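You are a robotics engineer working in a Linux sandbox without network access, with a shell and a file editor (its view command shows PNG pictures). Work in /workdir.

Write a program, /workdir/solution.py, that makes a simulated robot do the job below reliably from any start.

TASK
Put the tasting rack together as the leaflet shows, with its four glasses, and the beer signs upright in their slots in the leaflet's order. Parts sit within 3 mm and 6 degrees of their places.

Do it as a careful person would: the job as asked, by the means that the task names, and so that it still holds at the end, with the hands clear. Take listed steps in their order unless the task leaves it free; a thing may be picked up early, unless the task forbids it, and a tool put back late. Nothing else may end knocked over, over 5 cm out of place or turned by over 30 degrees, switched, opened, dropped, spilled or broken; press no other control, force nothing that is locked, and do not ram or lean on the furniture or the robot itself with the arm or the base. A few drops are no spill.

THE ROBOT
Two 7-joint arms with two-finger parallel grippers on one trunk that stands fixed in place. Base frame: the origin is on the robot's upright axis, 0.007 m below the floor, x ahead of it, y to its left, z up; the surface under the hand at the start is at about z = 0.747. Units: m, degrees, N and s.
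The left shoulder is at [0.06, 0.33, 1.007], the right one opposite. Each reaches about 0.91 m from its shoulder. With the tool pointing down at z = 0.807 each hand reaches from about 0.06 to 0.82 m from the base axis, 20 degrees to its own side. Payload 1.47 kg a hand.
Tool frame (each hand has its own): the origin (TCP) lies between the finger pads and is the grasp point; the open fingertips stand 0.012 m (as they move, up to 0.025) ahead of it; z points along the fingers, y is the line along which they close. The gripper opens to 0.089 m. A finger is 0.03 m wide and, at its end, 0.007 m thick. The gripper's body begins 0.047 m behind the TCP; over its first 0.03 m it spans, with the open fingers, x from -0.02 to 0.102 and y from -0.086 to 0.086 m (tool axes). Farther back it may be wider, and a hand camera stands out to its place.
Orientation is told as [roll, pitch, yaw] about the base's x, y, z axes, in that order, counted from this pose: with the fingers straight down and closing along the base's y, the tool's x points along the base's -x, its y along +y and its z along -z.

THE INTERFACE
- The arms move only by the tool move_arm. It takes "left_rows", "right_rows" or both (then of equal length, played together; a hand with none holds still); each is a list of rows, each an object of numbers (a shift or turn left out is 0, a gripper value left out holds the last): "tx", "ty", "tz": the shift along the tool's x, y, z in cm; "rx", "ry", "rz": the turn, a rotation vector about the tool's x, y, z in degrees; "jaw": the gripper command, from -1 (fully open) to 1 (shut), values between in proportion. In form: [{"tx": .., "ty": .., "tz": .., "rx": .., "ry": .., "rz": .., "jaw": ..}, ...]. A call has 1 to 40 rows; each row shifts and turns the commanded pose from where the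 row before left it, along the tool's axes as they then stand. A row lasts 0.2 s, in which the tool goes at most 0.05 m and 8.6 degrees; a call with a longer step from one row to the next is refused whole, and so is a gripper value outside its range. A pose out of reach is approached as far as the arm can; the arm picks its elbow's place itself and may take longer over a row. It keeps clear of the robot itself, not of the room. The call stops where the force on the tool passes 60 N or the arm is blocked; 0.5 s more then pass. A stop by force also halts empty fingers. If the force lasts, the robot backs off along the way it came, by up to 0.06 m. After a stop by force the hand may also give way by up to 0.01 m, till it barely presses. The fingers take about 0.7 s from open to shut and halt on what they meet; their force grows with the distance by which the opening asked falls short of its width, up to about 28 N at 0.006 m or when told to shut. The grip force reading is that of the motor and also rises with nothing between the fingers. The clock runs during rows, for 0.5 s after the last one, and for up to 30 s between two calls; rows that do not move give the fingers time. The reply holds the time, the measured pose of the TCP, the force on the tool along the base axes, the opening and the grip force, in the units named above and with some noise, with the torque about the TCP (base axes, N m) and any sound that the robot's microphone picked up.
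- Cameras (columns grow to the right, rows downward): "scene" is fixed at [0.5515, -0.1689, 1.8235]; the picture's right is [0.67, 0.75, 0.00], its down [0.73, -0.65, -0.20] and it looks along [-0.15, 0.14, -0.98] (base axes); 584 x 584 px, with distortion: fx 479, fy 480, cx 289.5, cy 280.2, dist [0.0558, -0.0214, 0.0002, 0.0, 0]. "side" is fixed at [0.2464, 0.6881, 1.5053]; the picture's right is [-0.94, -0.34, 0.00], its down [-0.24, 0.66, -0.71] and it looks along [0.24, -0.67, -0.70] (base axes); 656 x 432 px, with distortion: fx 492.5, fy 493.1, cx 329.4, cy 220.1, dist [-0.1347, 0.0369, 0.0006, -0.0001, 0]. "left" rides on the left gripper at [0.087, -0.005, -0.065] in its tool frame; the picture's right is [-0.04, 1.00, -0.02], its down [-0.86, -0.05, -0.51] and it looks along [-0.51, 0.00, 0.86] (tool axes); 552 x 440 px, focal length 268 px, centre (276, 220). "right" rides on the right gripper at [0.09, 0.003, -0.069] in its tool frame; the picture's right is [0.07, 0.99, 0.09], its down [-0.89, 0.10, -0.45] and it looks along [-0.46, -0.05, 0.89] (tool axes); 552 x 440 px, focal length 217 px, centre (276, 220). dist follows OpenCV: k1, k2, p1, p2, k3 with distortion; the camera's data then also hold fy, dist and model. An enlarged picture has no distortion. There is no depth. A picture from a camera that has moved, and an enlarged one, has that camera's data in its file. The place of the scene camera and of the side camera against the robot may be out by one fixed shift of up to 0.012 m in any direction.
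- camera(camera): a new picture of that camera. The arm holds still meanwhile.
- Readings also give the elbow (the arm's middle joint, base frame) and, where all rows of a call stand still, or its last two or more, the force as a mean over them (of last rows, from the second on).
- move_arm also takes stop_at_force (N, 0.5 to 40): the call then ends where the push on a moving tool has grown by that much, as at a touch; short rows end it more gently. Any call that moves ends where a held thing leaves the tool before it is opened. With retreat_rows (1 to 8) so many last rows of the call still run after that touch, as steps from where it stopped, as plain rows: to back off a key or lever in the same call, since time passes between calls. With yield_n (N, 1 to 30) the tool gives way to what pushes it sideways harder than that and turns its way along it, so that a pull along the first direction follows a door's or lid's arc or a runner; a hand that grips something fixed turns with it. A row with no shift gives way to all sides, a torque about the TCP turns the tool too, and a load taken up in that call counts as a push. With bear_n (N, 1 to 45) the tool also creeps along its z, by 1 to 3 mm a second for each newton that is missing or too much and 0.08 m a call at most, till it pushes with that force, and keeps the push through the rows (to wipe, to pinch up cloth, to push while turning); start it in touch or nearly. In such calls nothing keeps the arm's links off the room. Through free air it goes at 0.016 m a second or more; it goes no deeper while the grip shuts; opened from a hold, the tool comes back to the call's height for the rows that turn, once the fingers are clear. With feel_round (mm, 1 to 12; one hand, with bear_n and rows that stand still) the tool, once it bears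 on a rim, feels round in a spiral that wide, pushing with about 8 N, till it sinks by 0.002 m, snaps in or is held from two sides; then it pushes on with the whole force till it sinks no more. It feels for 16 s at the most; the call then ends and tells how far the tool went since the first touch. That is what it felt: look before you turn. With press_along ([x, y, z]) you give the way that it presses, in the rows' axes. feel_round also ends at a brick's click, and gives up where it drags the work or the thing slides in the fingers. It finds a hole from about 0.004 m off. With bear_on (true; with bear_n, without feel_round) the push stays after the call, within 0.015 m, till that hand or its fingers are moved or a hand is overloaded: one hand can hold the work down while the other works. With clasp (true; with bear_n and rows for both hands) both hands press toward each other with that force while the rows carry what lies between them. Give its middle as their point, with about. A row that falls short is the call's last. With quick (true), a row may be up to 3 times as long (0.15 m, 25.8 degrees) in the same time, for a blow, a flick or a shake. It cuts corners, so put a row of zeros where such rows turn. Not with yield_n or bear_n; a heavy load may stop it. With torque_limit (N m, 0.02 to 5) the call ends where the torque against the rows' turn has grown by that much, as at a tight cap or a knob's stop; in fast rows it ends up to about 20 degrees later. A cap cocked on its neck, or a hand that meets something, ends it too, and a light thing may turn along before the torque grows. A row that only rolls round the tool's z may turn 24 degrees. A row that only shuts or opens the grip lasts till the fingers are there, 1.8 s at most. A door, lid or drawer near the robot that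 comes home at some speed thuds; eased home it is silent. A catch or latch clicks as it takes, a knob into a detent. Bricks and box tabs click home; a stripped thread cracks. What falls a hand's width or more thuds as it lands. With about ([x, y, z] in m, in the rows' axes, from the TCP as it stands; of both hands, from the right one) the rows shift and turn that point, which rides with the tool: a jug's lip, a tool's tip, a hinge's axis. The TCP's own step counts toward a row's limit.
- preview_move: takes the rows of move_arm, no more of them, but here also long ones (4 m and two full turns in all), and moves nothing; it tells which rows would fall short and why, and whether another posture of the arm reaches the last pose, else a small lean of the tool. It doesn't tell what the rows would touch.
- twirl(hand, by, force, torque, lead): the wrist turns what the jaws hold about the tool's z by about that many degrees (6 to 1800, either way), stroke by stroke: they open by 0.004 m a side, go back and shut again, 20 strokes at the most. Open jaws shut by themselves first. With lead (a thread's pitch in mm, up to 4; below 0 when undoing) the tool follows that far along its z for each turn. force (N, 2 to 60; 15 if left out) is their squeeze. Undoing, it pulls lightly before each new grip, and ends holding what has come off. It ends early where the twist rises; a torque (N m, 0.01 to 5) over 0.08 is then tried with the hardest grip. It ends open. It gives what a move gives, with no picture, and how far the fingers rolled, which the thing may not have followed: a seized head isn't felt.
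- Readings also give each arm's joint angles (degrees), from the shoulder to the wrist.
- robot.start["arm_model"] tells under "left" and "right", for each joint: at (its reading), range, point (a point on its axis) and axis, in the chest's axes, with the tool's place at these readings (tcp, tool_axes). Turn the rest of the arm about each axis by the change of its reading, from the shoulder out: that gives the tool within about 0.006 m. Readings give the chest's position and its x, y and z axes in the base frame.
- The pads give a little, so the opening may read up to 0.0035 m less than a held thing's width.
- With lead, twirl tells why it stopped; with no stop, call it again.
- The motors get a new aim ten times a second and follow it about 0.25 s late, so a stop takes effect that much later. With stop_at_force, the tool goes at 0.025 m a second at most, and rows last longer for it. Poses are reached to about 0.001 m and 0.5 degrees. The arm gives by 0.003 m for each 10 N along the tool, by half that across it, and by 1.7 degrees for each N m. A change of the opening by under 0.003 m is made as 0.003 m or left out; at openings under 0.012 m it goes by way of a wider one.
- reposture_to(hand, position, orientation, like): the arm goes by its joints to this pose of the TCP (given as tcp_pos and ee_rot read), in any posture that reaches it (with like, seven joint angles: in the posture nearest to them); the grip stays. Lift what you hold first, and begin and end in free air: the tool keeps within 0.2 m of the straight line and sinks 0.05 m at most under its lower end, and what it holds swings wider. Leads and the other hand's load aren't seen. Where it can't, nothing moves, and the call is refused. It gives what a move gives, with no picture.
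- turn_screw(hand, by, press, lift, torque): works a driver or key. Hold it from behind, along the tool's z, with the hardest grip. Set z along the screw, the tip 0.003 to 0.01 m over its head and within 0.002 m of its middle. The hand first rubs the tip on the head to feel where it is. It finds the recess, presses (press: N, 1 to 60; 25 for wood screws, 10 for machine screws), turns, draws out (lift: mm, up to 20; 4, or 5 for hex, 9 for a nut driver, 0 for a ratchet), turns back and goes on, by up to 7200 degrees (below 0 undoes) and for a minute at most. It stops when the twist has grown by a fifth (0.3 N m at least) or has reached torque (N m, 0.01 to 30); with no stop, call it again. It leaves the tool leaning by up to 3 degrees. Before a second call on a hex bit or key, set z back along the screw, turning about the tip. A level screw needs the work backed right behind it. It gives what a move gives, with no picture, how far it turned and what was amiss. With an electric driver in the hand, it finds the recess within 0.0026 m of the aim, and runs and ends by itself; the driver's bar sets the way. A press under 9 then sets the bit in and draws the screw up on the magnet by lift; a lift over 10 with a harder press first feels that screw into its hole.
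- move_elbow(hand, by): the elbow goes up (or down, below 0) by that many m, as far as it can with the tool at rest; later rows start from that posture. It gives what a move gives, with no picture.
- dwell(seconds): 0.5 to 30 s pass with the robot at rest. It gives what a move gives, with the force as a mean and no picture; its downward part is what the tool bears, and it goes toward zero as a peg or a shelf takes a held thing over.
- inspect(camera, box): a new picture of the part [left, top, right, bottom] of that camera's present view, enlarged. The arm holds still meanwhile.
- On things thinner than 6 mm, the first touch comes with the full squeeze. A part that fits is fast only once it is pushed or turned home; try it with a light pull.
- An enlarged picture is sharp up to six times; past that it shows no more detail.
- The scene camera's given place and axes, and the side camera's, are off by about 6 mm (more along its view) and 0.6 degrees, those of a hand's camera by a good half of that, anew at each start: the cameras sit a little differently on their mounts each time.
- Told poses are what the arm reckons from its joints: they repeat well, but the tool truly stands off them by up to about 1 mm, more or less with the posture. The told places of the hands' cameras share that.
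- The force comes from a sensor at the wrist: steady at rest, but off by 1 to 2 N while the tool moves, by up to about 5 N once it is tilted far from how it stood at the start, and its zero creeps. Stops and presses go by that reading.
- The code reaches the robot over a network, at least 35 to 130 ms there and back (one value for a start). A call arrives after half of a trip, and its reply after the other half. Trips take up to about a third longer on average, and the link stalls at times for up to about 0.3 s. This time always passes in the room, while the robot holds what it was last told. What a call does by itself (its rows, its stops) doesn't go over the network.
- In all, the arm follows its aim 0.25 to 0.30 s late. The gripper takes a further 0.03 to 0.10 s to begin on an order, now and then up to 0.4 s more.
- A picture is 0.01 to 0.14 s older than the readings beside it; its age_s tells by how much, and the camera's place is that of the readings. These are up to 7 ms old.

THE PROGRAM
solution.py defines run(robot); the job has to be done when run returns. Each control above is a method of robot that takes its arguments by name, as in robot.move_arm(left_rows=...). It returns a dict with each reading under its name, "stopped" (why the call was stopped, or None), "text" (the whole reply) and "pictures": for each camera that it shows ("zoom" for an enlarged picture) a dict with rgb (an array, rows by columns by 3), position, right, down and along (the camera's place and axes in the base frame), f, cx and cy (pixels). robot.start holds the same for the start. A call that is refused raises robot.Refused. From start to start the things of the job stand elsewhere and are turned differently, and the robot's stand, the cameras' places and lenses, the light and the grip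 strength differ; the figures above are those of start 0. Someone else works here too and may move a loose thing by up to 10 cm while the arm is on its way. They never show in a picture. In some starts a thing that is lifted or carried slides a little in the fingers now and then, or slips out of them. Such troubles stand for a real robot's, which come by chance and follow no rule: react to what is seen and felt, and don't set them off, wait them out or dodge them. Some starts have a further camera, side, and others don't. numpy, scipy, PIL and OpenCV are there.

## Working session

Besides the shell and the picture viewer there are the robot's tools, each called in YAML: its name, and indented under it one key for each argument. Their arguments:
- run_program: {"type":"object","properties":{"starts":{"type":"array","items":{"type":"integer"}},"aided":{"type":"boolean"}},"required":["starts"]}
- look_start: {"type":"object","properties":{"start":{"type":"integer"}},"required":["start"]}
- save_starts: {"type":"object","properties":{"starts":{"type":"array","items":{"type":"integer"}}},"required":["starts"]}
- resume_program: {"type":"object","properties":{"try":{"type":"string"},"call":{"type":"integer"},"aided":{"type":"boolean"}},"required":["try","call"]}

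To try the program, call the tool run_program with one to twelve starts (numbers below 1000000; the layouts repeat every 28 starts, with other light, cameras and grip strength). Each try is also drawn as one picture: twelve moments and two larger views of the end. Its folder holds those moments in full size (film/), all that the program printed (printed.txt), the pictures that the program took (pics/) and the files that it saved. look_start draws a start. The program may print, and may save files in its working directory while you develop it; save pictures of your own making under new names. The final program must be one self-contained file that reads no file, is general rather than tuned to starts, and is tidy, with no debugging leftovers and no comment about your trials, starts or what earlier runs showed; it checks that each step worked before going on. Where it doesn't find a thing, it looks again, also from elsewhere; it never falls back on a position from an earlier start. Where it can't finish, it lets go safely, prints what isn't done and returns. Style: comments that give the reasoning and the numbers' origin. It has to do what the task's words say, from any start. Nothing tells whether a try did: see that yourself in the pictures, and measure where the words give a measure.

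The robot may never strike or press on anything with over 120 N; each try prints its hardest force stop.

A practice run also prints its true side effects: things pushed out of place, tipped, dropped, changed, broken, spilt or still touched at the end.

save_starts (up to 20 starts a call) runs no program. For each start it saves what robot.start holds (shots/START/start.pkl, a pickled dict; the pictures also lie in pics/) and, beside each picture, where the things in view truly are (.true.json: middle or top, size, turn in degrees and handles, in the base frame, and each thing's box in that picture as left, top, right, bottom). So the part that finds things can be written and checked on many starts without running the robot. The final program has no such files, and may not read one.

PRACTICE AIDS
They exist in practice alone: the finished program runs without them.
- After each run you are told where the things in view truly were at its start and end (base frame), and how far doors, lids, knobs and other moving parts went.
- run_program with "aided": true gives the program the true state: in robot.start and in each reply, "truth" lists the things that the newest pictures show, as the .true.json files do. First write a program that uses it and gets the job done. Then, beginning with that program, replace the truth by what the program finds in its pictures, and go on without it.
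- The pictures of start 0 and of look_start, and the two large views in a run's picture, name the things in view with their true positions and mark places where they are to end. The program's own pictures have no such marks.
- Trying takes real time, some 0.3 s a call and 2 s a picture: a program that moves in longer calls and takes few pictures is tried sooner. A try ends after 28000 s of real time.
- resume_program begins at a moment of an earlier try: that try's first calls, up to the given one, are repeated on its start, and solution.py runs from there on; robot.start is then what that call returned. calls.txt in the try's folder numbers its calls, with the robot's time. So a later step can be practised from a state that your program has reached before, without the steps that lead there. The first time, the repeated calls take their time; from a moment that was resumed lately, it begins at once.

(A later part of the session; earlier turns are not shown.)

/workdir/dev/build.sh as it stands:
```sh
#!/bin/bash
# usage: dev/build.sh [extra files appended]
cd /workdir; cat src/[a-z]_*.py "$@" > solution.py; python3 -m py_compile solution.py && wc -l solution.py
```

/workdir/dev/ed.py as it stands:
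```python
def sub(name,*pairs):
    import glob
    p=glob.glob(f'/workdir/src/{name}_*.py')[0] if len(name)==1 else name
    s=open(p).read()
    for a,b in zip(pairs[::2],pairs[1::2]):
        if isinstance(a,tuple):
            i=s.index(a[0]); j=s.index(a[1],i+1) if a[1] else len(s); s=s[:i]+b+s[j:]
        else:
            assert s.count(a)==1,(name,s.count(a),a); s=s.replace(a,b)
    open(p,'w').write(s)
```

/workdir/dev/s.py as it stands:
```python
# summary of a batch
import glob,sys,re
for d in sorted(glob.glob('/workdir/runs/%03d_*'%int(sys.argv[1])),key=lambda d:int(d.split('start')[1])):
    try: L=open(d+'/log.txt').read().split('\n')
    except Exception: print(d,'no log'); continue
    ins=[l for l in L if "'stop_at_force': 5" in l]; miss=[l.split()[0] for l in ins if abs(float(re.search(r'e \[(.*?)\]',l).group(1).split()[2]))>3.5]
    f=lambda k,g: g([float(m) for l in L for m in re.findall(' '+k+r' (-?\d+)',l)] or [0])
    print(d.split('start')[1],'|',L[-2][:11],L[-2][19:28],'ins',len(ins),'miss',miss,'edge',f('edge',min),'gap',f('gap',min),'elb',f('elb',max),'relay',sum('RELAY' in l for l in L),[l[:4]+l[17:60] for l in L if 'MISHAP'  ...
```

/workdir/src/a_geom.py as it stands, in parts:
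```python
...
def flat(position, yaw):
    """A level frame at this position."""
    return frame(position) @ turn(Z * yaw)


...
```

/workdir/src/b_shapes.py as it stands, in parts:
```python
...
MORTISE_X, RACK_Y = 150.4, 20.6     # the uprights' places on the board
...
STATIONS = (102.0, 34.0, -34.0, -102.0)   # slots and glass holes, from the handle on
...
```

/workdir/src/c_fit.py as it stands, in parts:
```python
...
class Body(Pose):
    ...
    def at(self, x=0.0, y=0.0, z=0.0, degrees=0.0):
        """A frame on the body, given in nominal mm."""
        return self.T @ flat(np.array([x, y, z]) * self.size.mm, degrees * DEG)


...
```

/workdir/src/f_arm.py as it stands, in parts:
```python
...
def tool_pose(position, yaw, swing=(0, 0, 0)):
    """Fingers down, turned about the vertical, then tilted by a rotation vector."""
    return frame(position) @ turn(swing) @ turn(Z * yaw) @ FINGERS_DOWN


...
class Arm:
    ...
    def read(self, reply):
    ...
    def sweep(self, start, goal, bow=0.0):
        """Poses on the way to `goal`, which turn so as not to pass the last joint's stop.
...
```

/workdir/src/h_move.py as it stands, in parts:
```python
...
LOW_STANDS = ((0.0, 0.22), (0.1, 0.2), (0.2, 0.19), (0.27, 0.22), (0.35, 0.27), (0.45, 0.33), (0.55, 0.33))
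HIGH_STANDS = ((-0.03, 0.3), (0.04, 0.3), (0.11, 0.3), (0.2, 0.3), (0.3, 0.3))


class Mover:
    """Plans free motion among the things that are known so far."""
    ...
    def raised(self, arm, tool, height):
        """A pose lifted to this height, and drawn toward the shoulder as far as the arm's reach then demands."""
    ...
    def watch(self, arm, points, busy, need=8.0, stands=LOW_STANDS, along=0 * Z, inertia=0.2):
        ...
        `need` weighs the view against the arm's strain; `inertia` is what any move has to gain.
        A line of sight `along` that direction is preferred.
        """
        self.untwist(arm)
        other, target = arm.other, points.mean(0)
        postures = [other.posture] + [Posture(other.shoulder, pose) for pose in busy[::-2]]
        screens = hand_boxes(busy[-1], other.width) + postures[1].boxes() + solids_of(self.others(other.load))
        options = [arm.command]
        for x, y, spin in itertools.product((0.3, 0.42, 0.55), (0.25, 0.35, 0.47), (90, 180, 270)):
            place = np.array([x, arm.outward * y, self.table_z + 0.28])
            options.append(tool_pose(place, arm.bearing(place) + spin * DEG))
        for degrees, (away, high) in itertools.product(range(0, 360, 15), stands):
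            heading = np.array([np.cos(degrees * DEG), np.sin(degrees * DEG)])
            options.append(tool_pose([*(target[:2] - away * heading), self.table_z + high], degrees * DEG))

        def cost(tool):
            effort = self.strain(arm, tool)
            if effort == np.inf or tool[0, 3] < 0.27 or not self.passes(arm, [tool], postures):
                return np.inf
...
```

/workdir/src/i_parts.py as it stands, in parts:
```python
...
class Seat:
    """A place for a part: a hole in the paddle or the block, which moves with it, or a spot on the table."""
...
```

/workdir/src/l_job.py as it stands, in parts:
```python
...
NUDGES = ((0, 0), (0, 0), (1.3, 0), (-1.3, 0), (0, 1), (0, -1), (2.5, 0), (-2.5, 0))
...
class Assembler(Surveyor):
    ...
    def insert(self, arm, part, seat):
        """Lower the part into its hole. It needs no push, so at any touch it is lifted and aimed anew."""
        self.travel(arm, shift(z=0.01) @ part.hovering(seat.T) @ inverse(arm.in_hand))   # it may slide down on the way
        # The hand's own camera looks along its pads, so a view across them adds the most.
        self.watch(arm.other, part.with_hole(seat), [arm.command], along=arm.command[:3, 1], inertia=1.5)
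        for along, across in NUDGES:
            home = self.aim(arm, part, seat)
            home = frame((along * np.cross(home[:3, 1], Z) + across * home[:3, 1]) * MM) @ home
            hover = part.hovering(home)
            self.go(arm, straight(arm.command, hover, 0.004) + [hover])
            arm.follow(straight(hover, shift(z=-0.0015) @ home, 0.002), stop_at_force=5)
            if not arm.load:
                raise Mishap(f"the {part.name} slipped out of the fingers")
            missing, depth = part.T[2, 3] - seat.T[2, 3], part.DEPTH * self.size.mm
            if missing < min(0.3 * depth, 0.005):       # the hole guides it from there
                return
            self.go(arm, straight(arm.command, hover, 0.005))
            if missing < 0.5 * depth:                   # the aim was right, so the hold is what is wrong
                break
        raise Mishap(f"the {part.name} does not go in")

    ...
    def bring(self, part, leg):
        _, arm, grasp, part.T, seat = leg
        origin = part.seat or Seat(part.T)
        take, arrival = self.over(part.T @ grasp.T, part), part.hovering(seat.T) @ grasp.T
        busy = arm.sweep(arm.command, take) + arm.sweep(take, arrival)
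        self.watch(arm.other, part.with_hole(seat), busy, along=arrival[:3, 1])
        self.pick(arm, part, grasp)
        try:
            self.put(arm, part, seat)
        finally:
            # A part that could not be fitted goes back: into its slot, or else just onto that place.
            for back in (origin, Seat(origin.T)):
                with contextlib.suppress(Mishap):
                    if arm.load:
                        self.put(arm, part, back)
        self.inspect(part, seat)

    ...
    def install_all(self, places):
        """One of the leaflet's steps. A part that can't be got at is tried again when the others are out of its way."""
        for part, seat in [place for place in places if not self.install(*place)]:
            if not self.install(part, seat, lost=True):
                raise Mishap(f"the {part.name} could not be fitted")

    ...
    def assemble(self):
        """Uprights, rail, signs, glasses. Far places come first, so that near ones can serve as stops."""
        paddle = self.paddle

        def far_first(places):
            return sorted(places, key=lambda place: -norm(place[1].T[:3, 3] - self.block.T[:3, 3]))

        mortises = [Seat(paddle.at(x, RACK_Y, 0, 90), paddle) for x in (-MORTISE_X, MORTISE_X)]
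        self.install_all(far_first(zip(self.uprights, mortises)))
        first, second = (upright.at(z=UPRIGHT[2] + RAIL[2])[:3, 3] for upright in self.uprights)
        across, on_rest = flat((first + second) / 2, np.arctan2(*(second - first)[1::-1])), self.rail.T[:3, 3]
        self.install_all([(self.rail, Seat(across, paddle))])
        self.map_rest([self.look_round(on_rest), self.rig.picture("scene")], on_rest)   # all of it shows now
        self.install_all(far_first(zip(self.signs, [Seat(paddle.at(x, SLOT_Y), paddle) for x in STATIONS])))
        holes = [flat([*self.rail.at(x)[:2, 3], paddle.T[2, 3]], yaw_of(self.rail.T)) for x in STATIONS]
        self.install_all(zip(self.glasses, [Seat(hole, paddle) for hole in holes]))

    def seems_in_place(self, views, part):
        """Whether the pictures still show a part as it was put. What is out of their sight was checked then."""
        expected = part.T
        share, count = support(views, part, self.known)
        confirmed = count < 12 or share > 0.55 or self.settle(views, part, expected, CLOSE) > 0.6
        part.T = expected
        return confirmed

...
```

```bash
cd /workdir && python3 - <<'E'
exec(open('dev/ed.py').read())
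sub('h',("        for x, y, spin in itertools.product((0.3, 0.42","            options.append(tool_pose(place"),
"""        for x, y, high, spin in PARKING:
            place = np.array([x, arm.outward * y, self.table_z + high])
""",
"""HIGH_STANDS = ((-0.03, 0.3), (0.04, 0.3), (0.11, 0.3), (0.2, 0.3), (0.3, 0.3))
""","""HIGH_STANDS = ((-0.03, 0.3), (0.04, 0.3), (0.11, 0.3), (0.2, 0.3), (0.3, 0.3))
# Where else it may wait: how far ahead, out to its own side and over the table, and how turned (degrees).
PARKING = list(itertools.product((0.3, 0.4, 0.5, 0.6), (0.25, 0.35, 0.47), (0.28, 0.4), (90, 180, 270)))
""")
sub('l',"""        busy = arm.sweep(arm.command, take) + arm.sweep(take, arrival)
""","""        # The way across may be low, or 0.2 m high to clear the glasses.
        high = [self.raised(arm, pose, self.table_z + 0.2) for pose in (take, arrival)]
        busy = arm.sweep(arm.command, take) + arm.sweep(*high) + arm.sweep(take, arrival)
""",
"""        for along, across in NUDGES:
""","""        entries = 0
        for along, across in NUDGES:
""",
"""            if missing < 0.5 * depth:                   # the aim was right, so the hold is what is wrong
""","""            entries += missing < 0.5 * depth
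            if entries == 2:                            # the aim was right twice, so the hold is what is wrong
""")
E
dev/build.sh dev/dbg.py; python3 dev/t22.py | sed -n 4,5p
```

```text
2640 solution.py
-> [ 0.6  -0.25  1.13] 90.0 0.0527130747695303 0.0
0.16563987731933594 56
```

run_program:
  starts: [76,77,78,79,80,81,82,83,84,85,86,97]
  aided: true

```text
start 76: the program ran to its end; ended at 485 s after 253 calls; force stops 0; side effects: none; picture: runs/029_start76/film.png
truly, at the start (base frame, m): tasting paddle middle [0.525, -0.04, 0.757], turned -105.0 degrees; rack upright middle [0.504, -0.476, 0.787], turned 93.0 degrees; rack upright middle [0.607, -0.471, 0.787], turned 93.0 degrees; glass rail middle [0.711, -0.134, 0.766], turned -107.0 degrees; tasting glass middle [0.767, 0.288, 0.796], turned -114.0 degrees; tasting glass middle [0.455, 0.229, 0.796], turned -29.0 degrees; tasting glass middle [0.573, 0.354, 0.796], turned -97.0 degrees; tasting glass middle [0.676, 0.127, 0.796], turned 162.0 degrees; red beer sign middle [0.471, -0.394, 0.779], turned -87.0 degrees; green beer sign middle [0.579, -0.389, 0.779], turned 93.0 degrees; yellow beer sign middle [0.632, -0.387, 0.779], turned -87.0 degrees; black beer sign middle [0.525, -0.392, 0.779], turned 93.0 degrees; slotted block middle [0.554, -0.427, 0.757], turned -87.0 degrees; wooden rest middle [0.711, -0.134, 0.754], turned -107.0 degrees
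truly, at the end (base frame, m): tasting paddle middle [0.526, -0.039, 0.757], turned -105.0 degrees; rack upright middle [0.597, 0.142, 0.787], turned -105.0 degrees; rack upright middle [0.516, -0.149, 0.787], turned 74.0 degrees; glass rail middle [0.557, -0.004, 0.814], turned -106.0 degrees; tasting glass middle [0.549, -0.037, 0.814], turned -99.0 degrees; tasting glass middle [0.53, -0.103, 0.814], turned -14.0 degrees; tasting glass middle [0.583, 0.095, 0.814], turned -80.0 degrees; tasting glass middle [0.567, 0.028, 0.814], turned 176.0 degrees; red beer sign middle [0.528, 0.11, 0.779], turned -105.0 degrees; green beer sign middle [0.51, 0.044, 0.779], turned 75.0 degrees; yellow beer sign middle [0.492, -0.021, 0.779], turned -106.0 degrees; black beer sign middle [0.474, -0.087, 0.779], turned 74.0 degrees; wooden rest middle [0.711, -0.135, 0.754], turned -107.0 degrees; rack leaflet middle [0.919, -0.141, 0.877], turned -100.0 degrees; slotted block middle [0.554, -0.427, 0.757], turned -87.0 degrees
The rack is complete.
OK bygr u[(1.1), (1.1)] r[(1.4)] s[(0.8), (0.5), (0.9), (0.7)] g[(1.4), (1.8), (1.9), (1.0)]

start 77: the program ran to its end; ended at 509 s after 263 calls; force stops 0; side effects: none; picture: runs/029_start77/film.png
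truly, at the start (base frame, m): tasting paddle middle [0.512, -0.002, 0.743], turned -88.0 degrees; rack upright middle [0.496, -0.355, 0.774], turned 43.0 degrees; rack upright middle [0.569, -0.432, 0.774], turned 43.0 degrees; glass rail middle [0.655, 0.078, 0.752], turned 82.0 degrees; tasting glass middle [0.388, 0.189, 0.782], turned -20.0 degrees; tasting glass middle [0.619, 0.299, 0.782], turned -134.0 degrees; tasting glass middle [0.345, 0.506, 0.782], turned -155.0 degrees; tasting glass middle [0.374, 0.326, 0.782], turned 148.0 degrees; yellow beer sign middle [0.575, -0.315, 0.765], turned 43.0 degrees; green beer sign middle [0.613, -0.355, 0.765], turned 43.0 degrees; red beer sign middle [0.537, -0.275, 0.765], turned -137.0 degrees; black beer sign middle [0.651, -0.395, 0.765], turned -137.0 degrees; wooden rest middle [0.643, 0.074, 0.739], turned -93.0 degrees; slotted block middle [0.567, -0.36, 0.743], turned -137.0 degrees
truly, at the end (base frame, m): tasting paddle middle [0.512, -0.002, 0.743], turned -88.0 degrees; rack upright middle [0.525, 0.197, 0.774], turned 92.0 degrees; rack upright middle [0.538, -0.113, 0.774], turned 92.0 degrees; glass rail middle [0.532, 0.042, 0.801], turned 92.0 degrees; tasting glass middle [0.53, 0.077, 0.801], turned -17.0 degrees; tasting glass middle [0.527, 0.146, 0.801], turned -132.0 degrees; tasting glass middle [0.536, -0.063, 0.801], turned -155.0 degrees; tasting glass middle [0.533, 0.007, 0.801], turned 121.0 degrees; yellow beer sign middle [0.468, 0.144, 0.765], turned 93.0 degrees; green beer sign middle [0.471, 0.074, 0.765], turned 93.0 degrees; red beer sign middle [0.474, 0.004, 0.765], turned -87.0 degrees; black beer sign middle [0.477, -0.065, 0.765], turned -87.0 degrees; wooden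 rest middle [0.643, 0.074, 0.739], turned -94.0 degrees; rack leaflet middle [0.855, -0.029, 0.875], turned -93.0 degrees; slotted block middle [0.567, -0.36, 0.743], turned -137.0 degrees
Looking again: the rail slipped out of the fingers.
The rack is complete.
OK brgy u[(0.6), (0.6)] r[(0.7)] s[(0.5), (0.7), (0.5), (0.4)] g[(0.4), (0.4), (0.4), (0.9)]

start 78: the program ran to its end; ended at 458 s after 253 calls; force stops 0; side effects: none; picture: runs/029_start78/film.png
truly, at the start (base frame, m): tasting paddle middle [0.402, 0.115, 0.744], turned 110.0 degrees; rack upright middle [0.53, -0.291, 0.774], turned 99.0 degrees; rack upright middle [0.633, -0.276, 0.774], turned 99.0 degrees; glass rail middle [0.541, 0.167, 0.752], turned 106.0 degrees; tasting glass middle [0.394, 0.56, 0.783], turned 147.0 degrees; tasting glass middle [0.47, 0.443, 0.783], turned -72.0 degrees; tasting glass middle [0.328, 0.41, 0.783], turned -44.0 degrees; tasting glass middle [0.63, 0.428, 0.783], turned 170.0 degrees; red beer sign middle [0.649, -0.189, 0.766], turned 99.0 degrees; green beer sign middle [0.596, -0.197, 0.766], turned 99.0 degrees; yellow beer sign middle [0.542, -0.205, 0.766], turned -82.0 degrees; black beer sign middle [0.488, -0.213, 0.766], turned -81.0 degrees; wooden rest middle [0.562, 0.165, 0.74], turned -66.0 degrees; slotted block middle [0.574, -0.237, 0.744], turned -81.0 degrees; rack leaflet middle [0.834, 0.076, 0.868], turned -88.0 degrees
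truly, at the end (base frame, m): tasting paddle middle [0.403, 0.116, 0.744], turned 110.0 degrees; rack upright middle [0.451, -0.073, 0.774], turned 110.0 degrees; rack upright middle [0.345, 0.213, 0.774], turned 111.0 degrees; glass rail middle [0.398, 0.07, 0.801], turned 111.0 degrees; tasting glass middle [0.435, -0.027, 0.802], turned 138.0 degrees; tasting glass middle [0.386, 0.101, 0.802], turned -74.0 degrees; tasting glass middle [0.361, 0.166, 0.802], turned -54.0 degrees; tasting glass middle [0.411, 0.037, 0.802], turned 160.0 degrees; red beer sign middle [0.488, -0.007, 0.766], turned 110.0 degrees; green beer sign middle [0.465, 0.057, 0.766], turned 110.0 degrees; yellow beer sign middle [0.441, 0.122, 0.766], turned -69.0 degrees; black beer sign middle [0.417, 0.187, 0.766], turned -69.0 degrees; wooden rest middle [0.562, 0.165, 0.74], turned -66.0 degrees; slotted block middle [0.574, -0.237, 0.744], turned -81.0 degrees; rack leaflet middle [0.834, 0.076, 0.868], turned -88.0 degrees
The rack is complete.
OK bygr u[(0.3), (0.3)] r[(0.8)] s[(0.5), (0.8), (1.1), (0.9)] g[(1.8), (1.7), (1.6), (1.5)]

start 79: the program ran to its end; ended at 490 s after 254 calls; force stops 0; side effects: none; picture: runs/029_start79/film.png
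truly, at the start (base frame, m): tasting paddle middle [0.42, 0.17, 0.745], turned 90.0 degrees; rack upright middle [0.308, -0.23, 0.773], turned 85.0 degrees; rack upright middle [0.402, -0.238, 0.773], turned 87.0 degrees; glass rail middle [0.591, 0.173, 0.754], turned 95.0 degrees; tasting glass middle [0.603, 0.642, 0.78], turned 151.0 degrees; tasting glass middle [0.423, 0.457, 0.78], turned 54.0 degrees; tasting glass middle [0.326, 0.522, 0.78], turned 134.0 degrees; tasting glass middle [0.568, 0.447, 0.78], turned 136.0 degrees; yellow beer sign middle [0.289, -0.153, 0.765], turned 85.0 degrees; green beer sign middle [0.337, -0.157, 0.765], turned 85.0 degrees; red beer sign middle [0.386, -0.161, 0.765], turned 85.0 degrees; black beer sign middle [0.435, -0.165, 0.765], turned 85.0 degrees; slotted block middle [0.359, -0.192, 0.745], turned -95.0 degrees; wooden rest middle [0.588, 0.194, 0.742], turned -96.0 degrees; rack leaflet middle [0.805, 0.103, 0.879], turned -91.0 degrees
truly, at the end (base frame, m): tasting paddle middle [0.42, 0.171, 0.745], turned 90.0 degrees; rack upright middle [0.403, -0.004, 0.773], turned 90.0 degrees; rack upright middle [0.401, 0.27, 0.773], turned -90.0 degrees; glass rail middle [0.402, 0.132, 0.797], turned 90.0 degrees; tasting glass middle [0.402, 0.226, 0.797], turned 147.0 degrees; tasting glass middle [0.402, 0.162, 0.797], turned 54.0 degrees; tasting glass middle [0.403, 0.038, 0.797], turned 134.0 degrees; tasting glass middle [0.403, 0.1, 0.797], turned 137.0 degrees; yellow beer sign middle [0.455, 0.041, 0.765], turned 89.0 degrees; green beer sign middle [0.455, 0.102, 0.765], turned 90.0 degrees; red beer sign middle [0.454, 0.165, 0.765], turned 90.0 degrees; black beer sign middle [0.454, 0.226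, 0.765], turned 91.0 degrees; rack leaflet middle [0.805, 0.103, 0.879], turned -91.0 degrees; wooden rest middle [0.588, 0.194, 0.742], turned -96.0 degrees; slotted block middle [0.357, -0.192, 0.745], turned -95.0 degrees
The rack is complete.
OK brgy u[(0.3), (0.3)] r[(1.3)] s[(0.6), (0.7), (0.5), (0.8)] g[(0.7), (2.0), (2.1), (2.0)]

start 80: the program ran to its end; ended at 474 s after 254 calls; force stops 0; side effects: none; picture: runs/029_start80/film.png
truly, at the start (base frame, m): tasting paddle middle [0.49, 0.071, 0.743], turned 108.0 degrees; rack upright middle [0.703, -0.341, 0.771], turned 97.0 degrees; rack upright middle [0.802, -0.328, 0.771], turned 97.0 degrees; glass rail middle [0.697, -0.009, 0.749], turned -81.0 degrees; tasting glass middle [0.559, 0.268, 0.779], turned 14.0 degrees; tasting glass middle [0.736, 0.296, 0.779], turned 111.0 degrees; tasting glass middle [0.359, 0.315, 0.779], turned 135.0 degrees; tasting glass middle [0.482, 0.415, 0.779], turned -149.0 degrees; red beer sign middle [0.819, -0.245, 0.763], turned 97.0 degrees; green beer sign middle [0.665, -0.265, 0.763], turned 97.0 degrees; yellow beer sign middle [0.717, -0.259, 0.763], turned -83.0 degrees; black beer sign middle [0.768, -0.252, 0.763], turned -83.0 degrees
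truly, at the end (base frame, m): tasting paddle middle [0.49, 0.071, 0.743], turned 108.0 degrees; rack upright middle [0.527, -0.111, 0.771], turned 107.0 degrees; rack upright middle [0.44, 0.166, 0.771], turned 107.0 degrees; glass rail middle [0.483, 0.027, 0.797], turned -73.0 degrees; tasting glass middle [0.455, 0.12, 0.797], turned 1.0 degrees; tasting glass middle [0.494, -0.004, 0.797], turned 99.0 degrees; tasting glass middle [0.513, -0.067, 0.797], turned -147.0 degrees; tasting glass middle [0.474, 0.058, 0.797], turned -162.0 degrees; red beer sign middle [0.566, -0.049, 0.763], turned 108.0 degrees; green beer sign middle [0.546, 0.013, 0.763], turned 108.0 degrees; yellow beer sign middle [0.527, 0.076, 0.763], turned -72.0 degrees; black beer sign middle [0.507, 0.138, 0.763], turned -72.0 degrees; wooden rest middle [0.693, 0.053, 0.739], turned -81.0 degrees; slotted block middle [0.747, -0.29, 0.743], turned -83.0 degrees; rack leaflet middle [0.93, 0.034, 0.877], turned -78.0 degrees
The rack is complete.
OK bygr u[(0.8), (0.8)] r[(0.7)] s[(0.5), (0.9), (0.1), (0.5)] g[(1.4), (0.9), (1.0), (1.2)]

start 81: the program ran to its end; ended at 523 s after 278 calls; force stops 0; side effects: none; picture: runs/029_start81/film.png
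truly, at the start (base frame, m): tasting paddle middle [0.609, 0.094, 0.748], turned -96.0 degrees; rack upright middle [0.497, -0.319, 0.778], turned 85.0 degrees; rack upright middle [0.601, -0.328, 0.778], turned 85.0 degrees; glass rail middle [0.471, 0.015, 0.745], turned -87.0 degrees; tasting glass middle [0.878, 0.379, 0.787], turned 164.0 degrees; tasting glass middle [0.533, 0.585, 0.787], turned -149.0 degrees; tasting glass middle [0.566, 0.357, 0.787], turned -88.0 degrees; tasting glass middle [0.786, 0.286, 0.787], turned 32.0 degrees; red beer sign middle [0.583, -0.243, 0.77], turned -95.0 degrees; green beer sign middle [0.637, -0.247, 0.77], turned -95.0 degrees; yellow beer sign middle [0.529, -0.238, 0.77], turned -95.0 degrees; black beer sign middle [0.475, -0.234, 0.77], turned -95.0 degrees; slotted block middle [0.553, -0.277, 0.748], turned -95.0 degrees
truly, at the end (base frame, m): tasting paddle middle [0.609, 0.094, 0.748], turned -96.0 degrees; rack upright middle [0.652, 0.285, 0.778], turned 84.0 degrees; rack upright middle [0.618, -0.018, 0.778], turned 84.0 degrees; glass rail middle [0.635, 0.133, 0.805], turned -96.0 degrees; tasting glass middle [0.639, 0.166, 0.805], turned -176.0 degrees; tasting glass middle [0.623, 0.029, 0.805], turned -155.0 degrees; tasting glass middle [0.647, 0.235, 0.805], turned -94.0 degrees; tasting glass middle [0.632, 0.099, 0.805], turned 85.0 degrees; red beer sign middle [0.588, 0.242, 0.77], turned -96.0 degrees; green beer sign middle [0.581, 0.175, 0.77], turned -97.0 degrees; yellow beer sign middle [0.573, 0.106, 0.77], turned -96.0 degrees; black beer sign middle [0.565, 0.037, 0.77], turned -97.0 degrees; slotted block middle [0.553, -0.277, 0.748], turned -95.0 degrees; wooden rest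 middle [0.759, 0.094, 0.744], turned -101.0 degrees; rack leaflet middle [0.958, 0.077, 0.88], turned -96.0 degrees
The rack is complete.
OK bygr u[(0.4), (0.4)] r[(0.8)] s[(0.9), (0.5), (0.9), (0.9)] g[(2.0), (0.9), (1.7), (1.2)]

start 82: the program ran to its end; ended at 483 s after 260 calls; force stops 0; side effects: none; picture: runs/029_start82/film.png
truly, at the start (base frame, m): tasting paddle middle [0.422, 0.076, 0.753], turned -72.0 degrees; rack upright middle [0.557, -0.31, 0.783], turned 93.0 degrees; rack upright middle [0.662, -0.305, 0.783], turned 93.0 degrees; glass rail middle [0.632, 0.105, 0.761], turned 93.0 degrees; tasting glass middle [0.39, 0.389, 0.792], turned 76.0 degrees; tasting glass middle [0.318, 0.513, 0.792], turned -7.0 degrees; tasting glass middle [0.515, 0.397, 0.792], turned 28.0 degrees; tasting glass middle [0.455, 0.478, 0.792], turned -156.0 degrees; red beer sign middle [0.524, -0.227, 0.775], turned 93.0 degrees; green beer sign middle [0.578, -0.225, 0.775], turned 93.0 degrees; yellow beer sign middle [0.633, -0.222, 0.775], turned 93.0 degrees; black beer sign middle [0.688, -0.22, 0.775], turned 93.0 degrees; slotted block middle [0.607, -0.26, 0.753], turned -87.0 degrees; wooden rest middle [0.604, 0.073, 0.749], turned -80.0 degrees
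truly, at the end (base frame, m): tasting paddle middle [0.422, 0.076, 0.753], turned -72.0 degrees; rack upright middle [0.381, 0.268, 0.783], turned 108.0 degrees; rack upright middle [0.478, -0.023, 0.783], turned 108.0 degrees; glass rail middle [0.43, 0.122, 0.81], turned 108.0 degrees; tasting glass middle [0.441, 0.088, 0.811], turned 65.0 degrees; tasting glass middle [0.463, 0.023, 0.811], turned 11.0 degrees; tasting glass middle [0.397, 0.221, 0.811], turned 17.0 degrees; tasting glass middle [0.419, 0.154, 0.811], turned -167.0 degrees; red beer sign middle [0.34, 0.203, 0.775], turned 108.0 degrees; green beer sign middle [0.363, 0.137, 0.775], turned 108.0 degrees; yellow beer sign middle [0.384, 0.071, 0.775], turned 109.0 degrees; black beer sign middle [0.406, 0.006, 0.775], turned 108.0 degrees; wooden rest middle [0.604, 0.073, 0.749], turned -80.0 degrees; rack leaflet middle [0.803, 0.132, 0.873], turned -79.0 degrees; slotted block middle [0.607, -0.26, 0.753], turned -87.0 degrees
The rack is complete.
OK bygr u[(0.4), (0.4)] r[(1.3)] s[(1.1), (0.8), (0.5), (0.9)] g[(1.2), (1.8), (1.7), (0.9)]

start 83: the program ran to its end; ended at 458 s after 238 calls; force stops 0; side effects: none; picture: runs/029_start83/film.png
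truly, at the start (base frame, m): tasting paddle middle [0.605, -0.022, 0.749], turned -90.0 degrees; rack upright middle [0.601, -0.423, 0.776], turned 132.0 degrees; rack upright middle [0.672, -0.36, 0.776], turned 132.0 degrees; glass rail middle [0.723, -0.028, 0.758], turned 86.0 degrees; tasting glass middle [0.393, 0.278, 0.784], turned 65.0 degrees; tasting glass middle [0.481, 0.35, 0.784], turned 23.0 degrees; tasting glass middle [0.589, 0.293, 0.784], turned -4.0 degrees; tasting glass middle [0.485, -0.004, 0.784], turned 25.0 degrees; red beer sign middle [0.531, -0.384, 0.769], turned 132.0 degrees; green beer sign middle [0.641, -0.286, 0.769], turned 132.0 degrees; yellow beer sign middle [0.568, -0.351, 0.769], turned 132.0 degrees; black beer sign middle [0.605, -0.319, 0.769], turned 132.0 degrees; slotted block middle [0.608, -0.36, 0.749], turned -48.0 degrees; wooden rest middle [0.733, -0.025, 0.747], turned -82.0 degrees
truly, at the end (base frame, m): tasting paddle middle [0.606, -0.021, 0.749], turned -90.0 degrees; rack upright middle [0.623, 0.155, 0.776], turned 90.0 degrees; rack upright middle [0.626, -0.121, 0.776], turned 91.0 degrees; glass rail middle [0.624, 0.017, 0.801], turned 91.0 degrees; tasting glass middle [0.626, -0.076, 0.801], turned 125.0 degrees; tasting glass middle [0.625, -0.015, 0.801], turned 24.0 degrees; tasting glass middle [0.624, 0.11, 0.801], turned -4.0 degrees; tasting glass middle [0.624, 0.048, 0.801], turned 28.0 degrees; red beer sign middle [0.571, 0.11, 0.769], turned 91.0 degrees; green beer sign middle [0.571, 0.047, 0.769], turned 91.0 degrees; yellow beer sign middle [0.572, -0.015, 0.769], turned 91.0 degrees; black beer sign middle [0.572, -0.077, 0.769], turned 90.0 degrees; wooden rest middle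 [0.733, -0.025, 0.747], turned -82.0 degrees; rack leaflet middle [0.914, 0.031, 0.876], turned -74.0 degrees; slotted block middle [0.608, -0.359, 0.749], turned -49.0 degrees
The rack is complete.
OK bygr u[(1.3), (1.3)] r[(1.1)] s[(1.0), (0.5), (0.8), (0.5)] g[(0.6), (1.0), (0.3), (0.6)]

start 84: the program ran to its end; ended at 453 s after 240 calls; force stops 0; side effects: none; picture: runs/029_start84/film.png
truly, at the start (base frame, m): tasting paddle middle [0.46, -0.058, 0.756], turned -108.0 degrees; rack upright middle [0.407, -0.436, 0.786], turned 94.0 degrees; rack upright middle [0.509, -0.429, 0.786], turned 92.0 degrees; glass rail middle [0.635, -0.054, 0.764], turned -95.0 degrees; tasting glass middle [0.34, 0.001, 0.794], turned 124.0 degrees; tasting glass middle [0.396, 0.334, 0.794], turned 171.0 degrees; tasting glass middle [0.399, 0.172, 0.794], turned -103.0 degrees; tasting glass middle [0.667, 0.391, 0.794], turned 123.0 degrees; red beer sign middle [0.426, -0.352, 0.777], turned 94.0 degrees; green beer sign middle [0.373, -0.355, 0.777], turned 94.0 degrees; yellow beer sign middle [0.479, -0.348, 0.777], turned 94.0 degrees; black beer sign middle [0.533, -0.345, 0.777], turned 94.0 degrees; wooden rest middle [0.613, -0.017, 0.752], turned -110.0 degrees; slotted block middle [0.455, -0.386, 0.756], turned -86.0 degrees
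truly, at the end (base frame, m): tasting paddle middle [0.46, -0.057, 0.756], turned -108.0 degrees; rack upright middle [0.539, 0.119, 0.786], turned 72.0 degrees; rack upright middle [0.446, -0.167, 0.786], turned 72.0 degrees; glass rail middle [0.493, -0.024, 0.812], turned -108.0 degrees; tasting glass middle [0.525, 0.072, 0.813], turned 136.0 degrees; tasting glass middle [0.462, -0.122, 0.813], turned -177.0 degrees; tasting glass middle [0.504, 0.008, 0.813], turned -91.0 degrees; tasting glass middle [0.482, -0.058, 0.813], turned 135.0 degrees; red beer sign middle [0.47, 0.091, 0.777], turned 72.0 degrees; green beer sign middle [0.449, 0.026, 0.777], turned 72.0 degrees; yellow beer sign middle [0.428, -0.039, 0.777], turned 72.0 degrees; black beer sign middle [0.407, -0.103, 0.777], turned 72.0 degrees; wooden rest middle [0.613, -0.017, 0.752], turned -110.0 degrees; rack leaflet middle [0.821, -0.102, 0.89], turned -99.0 degrees; slotted block middle [0.455, -0.386, 0.756], turned -86.0 degrees
The rack is complete.
OK bygr u[(0.2), (0.2)] r[(1.3)] s[(1.0), (1.1), (0.9), (0.9)] g[(1.5), (1.8), (1.2), (1.6)]

start 85: the program ran to its end; ended at 449 s after 243 calls; force stops 0; side effects: none; picture: runs/029_start85/film.png
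truly, at the start (base frame, m): tasting paddle middle [0.45, 0.063, 0.749], turned 81.0 degrees; rack upright middle [0.385, -0.348, 0.779], turned 86.0 degrees; rack upright middle [0.487, -0.355, 0.779], turned 86.0 degrees; glass rail middle [0.579, 0.124, 0.758], turned 107.0 degrees; tasting glass middle [0.287, 0.117, 0.787], turned -171.0 degrees; tasting glass middle [0.489, 0.472, 0.787], turned 28.0 degrees; tasting glass middle [0.391, 0.385, 0.787], turned 105.0 degrees; tasting glass middle [0.632, 0.336, 0.787], turned -2.0 degrees; red beer sign middle [0.416, -0.268, 0.771], turned 86.0 degrees; green beer sign middle [0.363, -0.264, 0.771], turned 86.0 degrees; yellow beer sign middle [0.521, -0.276, 0.771], turned -94.0 degrees; black beer sign middle [0.468, -0.272, 0.771], turned -94.0 degrees; slotted block middle [0.439, -0.306, 0.749], turned -94.0 degrees; wooden rest middle [0.577, 0.102, 0.746], turned -99.0 degrees; rack leaflet middle [0.777, -0.019, 0.867], turned -85.0 degrees
truly, at the end (base frame, m): tasting paddle middle [0.451, 0.063, 0.749], turned 81.0 degrees; rack upright middle [0.4, -0.12, 0.779], turned 81.0 degrees; rack upright middle [0.448, 0.173, 0.779], turned 81.0 degrees; glass rail middle [0.424, 0.026, 0.805], turned 81.0 degrees; tasting glass middle [0.44, 0.124, 0.805], turned -180.0 degrees; tasting glass middle [0.429, 0.059, 0.805], turned 18.0 degrees; tasting glass middle [0.407, -0.073, 0.805], turned 96.0 degrees; tasting glass middle [0.418, -0.008, 0.805], turned -12.0 degrees; red beer sign middle [0.464, -0.082, 0.771], turned 81.0 degrees; green beer sign middle [0.475, -0.016, 0.771], turned 81.0 degrees; yellow beer sign middle [0.486, 0.051, 0.771], turned -99.0 degrees; black beer sign middle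 [0.497, 0.117, 0.771], turned -99.0 degrees; rack leaflet middle [0.777, -0.019, 0.867], turned -85.0 degrees; slotted block middle [0.44, -0.306, 0.749], turned -94.0 degrees; wooden rest middle [0.577, 0.102, 0.746], turned -99.0 degrees
The rack is complete.
OK bygr u[(0.3), (0.3)] r[(0.7)] s[(1.0), (1.0), (0.8), (0.8)] g[(2.0), (0.8), (1.5), (0.8)]

start 86: the program ran to its end; ended at 465 s after 259 calls; force stops 0; side effects: none; picture: runs/029_start86/film.png
truly, at the start (base frame, m): tasting paddle middle [0.465, 0.016, 0.75], turned 91.0 degrees; rack upright middle [0.479, -0.383, 0.779], turned 53.0 degrees; rack upright middle [0.558, -0.441, 0.779], turned 53.0 degrees; glass rail middle [0.688, -0.043, 0.759], turned -80.0 degrees; tasting glass middle [0.483, 0.257, 0.787], turned -97.0 degrees; tasting glass middle [0.37, 0.328, 0.787], turned 50.0 degrees; tasting glass middle [0.675, 0.312, 0.787], turned -39.0 degrees; tasting glass middle [0.756, 0.211, 0.787], turned -140.0 degrees; red beer sign middle [0.627, -0.394, 0.771], turned 53.0 degrees; green beer sign middle [0.504, -0.303, 0.771], turned 53.0 degrees; yellow beer sign middle [0.586, -0.364, 0.771], turned 53.0 degrees; black beer sign middle [0.545, -0.333, 0.771], turned 53.0 degrees; slotted block middle [0.545, -0.376, 0.75], turned -127.0 degrees; wooden rest middle [0.681, -0.047, 0.747], turned -83.0 degrees; rack leaflet middle [0.882, -0.076, 0.87], turned -97.0 degrees
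truly, at the end (base frame, m): tasting paddle middle [0.466, 0.016, 0.75], turned 91.0 degrees; rack upright middle [0.451, -0.168, 0.779], turned 91.0 degrees; rack upright middle [0.444, 0.12, 0.779], turned 91.0 degrees; glass rail middle [0.448, -0.024, 0.804], turned -89.0 degrees; tasting glass middle [0.45, -0.122, 0.805], turned -95.0 degrees; tasting glass middle [0.449, -0.057, 0.805], turned 22.0 degrees; tasting glass middle [0.446, 0.075, 0.805], turned -38.0 degrees; tasting glass middle [0.447, 0.008, 0.805], turned -109.0 degrees; red beer sign middle [0.505, -0.12, 0.771], turned 91.0 degrees; green beer sign middle [0.504, -0.055, 0.771], turned 91.0 degrees; yellow beer sign middle [0.502, 0.009, 0.771], turned 91.0 degrees; black beer sign middle [0.5, 0.075, 0.771], turned 92.0 degrees; slotted block middle [0.545, -0.376, 0.75], turned -127.0 degrees; wooden rest middle [0.681, -0.047, 0.747], turned -83.0 degrees
The rack is complete.
OK bygr u[(0.1), (0.1)] r[(1.2)] s[(0.3), (0.9), (0.6), (0.3)] g[(1.8), (0.9), (1.1), (0.8)]

start 97: the program ran to its end; ended at 487 s after 261 calls; force stops 0; side effects: none; picture: runs/029_start97/film.png
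truly, at the start (base frame, m): tasting paddle middle [0.496, 0.166, 0.739], turned -91.0 degrees; rack upright middle [0.428, -0.222, 0.768], turned 93.0 degrees; rack upright middle [0.528, -0.217, 0.768], turned 93.0 degrees; glass rail middle [0.721, 0.096, 0.736], turned -86.0 degrees; tasting glass middle [0.385, 0.344, 0.776], turned 59.0 degrees; tasting glass middle [0.362, 0.479, 0.776], turned 118.0 degrees; tasting glass middle [0.574, 0.534, 0.776], turned -94.0 degrees; tasting glass middle [0.58, 0.46, 0.776], turned 147.0 degrees; red beer sign middle [0.395, -0.144, 0.76], turned -87.0 degrees; green beer sign middle [0.447, -0.141, 0.76], turned 93.0 degrees; yellow beer sign middle [0.499, -0.138, 0.76], turned 93.0 degrees; black beer sign middle [0.551, -0.135, 0.76], turned -87.0 degrees; slotted block middle [0.475, -0.174, 0.739], turned -87.0 degrees; wooden rest middle [0.643, 0.192, 0.737], turned 94.0 degrees
truly, at the end (base frame, m): tasting paddle middle [0.497, 0.166, 0.739], turned -91.0 degrees; rack upright middle [0.52, 0.352, 0.768], turned 89.0 degrees; rack upright middle [0.516, 0.059, 0.768], turned 89.0 degrees; glass rail middle [0.518, 0.205, 0.794], turned -91.0 degrees; tasting glass middle [0.52, 0.304, 0.795], turned 59.0 degrees; tasting glass middle [0.518, 0.171, 0.795], turned 115.0 degrees; tasting glass middle [0.518, 0.105, 0.795], turned -95.0 degrees; tasting glass middle [0.52, 0.237, 0.795], turned 147.0 degrees; red beer sign middle [0.463, 0.306, 0.76], turned -90.0 degrees; green beer sign middle [0.462, 0.24, 0.76], turned 89.0 degrees; yellow beer sign middle [0.461, 0.174, 0.76], turned 89.0 degrees; black beer sign middle [0.46, 0.107, 0.76], turned -91.0 degrees; wooden rest middle [0.643, 0.192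, 0.737], turned 94.0 degrees; slotted block middle [0.475, -0.174, 0.739], turned -87.0 degrees; rack leaflet middle [0.873, 0.221, 0.867], turned -89.0 degrees
The rack is complete.
OK bygr u[(0.5), (0.5)] r[(1.0)] s[(0.6), (1.0), (0.7), (0.5)] g[(2.0), (1.7), (2.4), (1.4)]
```

```bash
cd /workdir && python3 dev/s.py 29 | cut -c1-130; python3 - <<'E'
exec(open('dev/ed.py').read())
sub('l',("        holes = [flat([*self.rail.at(x)","\n    def seems_in_place"),
"""        # A glass is aimed at its place on the paddle. Its taper then centres the rail, which has a little play.
        self.install_all(zip(self.glasses, [Seat(paddle.at(x, RACK_Y), paddle) for x in STATIONS]))
""")
E
dev/build.sh dev/dbg.py; cp -r src bak/src6
```

```text
76 |  250   484  OK bygr u ins 12 miss ['68'] edge 80.0 gap 37.0 elb 55.0 relay 0 []
77 |  260   508  OK brgy u ins 11 miss [] edge 39.0 gap 36.0 elb 73.0 relay 0 ['  81 the rail slipped out of the fingers']
78 |  250   457  OK bygr u ins 11 miss [] edge 69.0 gap 28.0 elb 28.0 relay 0 []
79 |  251   488  OK brgy u ins 11 miss [] edge 17.0 gap 31.0 elb 55.0 relay 0 []
80 |  251   473  OK bygr u ins 11 miss [] edge 51.0 gap 31.0 elb 41.0 relay 0 []
81 |  275   522  OK bygr u ins 13 miss [] edge 15.0 gap 41.0 elb 48.0 relay 2 []
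82 |  257   483  OK bygr u ins 13 miss ['132', '172'] edge 65.0 gap 36.0 elb 67.0 relay 0 []
83 |  235   457  OK bygr u ins 11 miss [] edge 18.0 gap 34.0 elb 68.0 relay 0 []
84 |  237   452  OK bygr u ins 11 miss [] edge 73.0 gap 30.0 elb 45.0 relay 0 []
85 |  240   448  OK bygr u ins 11 miss [] edge 65.0 gap 36.0 elb 48.0 relay 0 []
86 |  256   464  OK bygr u ins 13 miss ['56', '119'] edge 73.0 gap 30.0 elb 57.0 relay 0 []
97 |  258   487  OK bygr u ins 12 miss ['69'] edge 41.0 gap 24.0 elb 46.0 relay 0 []
2640 solution.py
```

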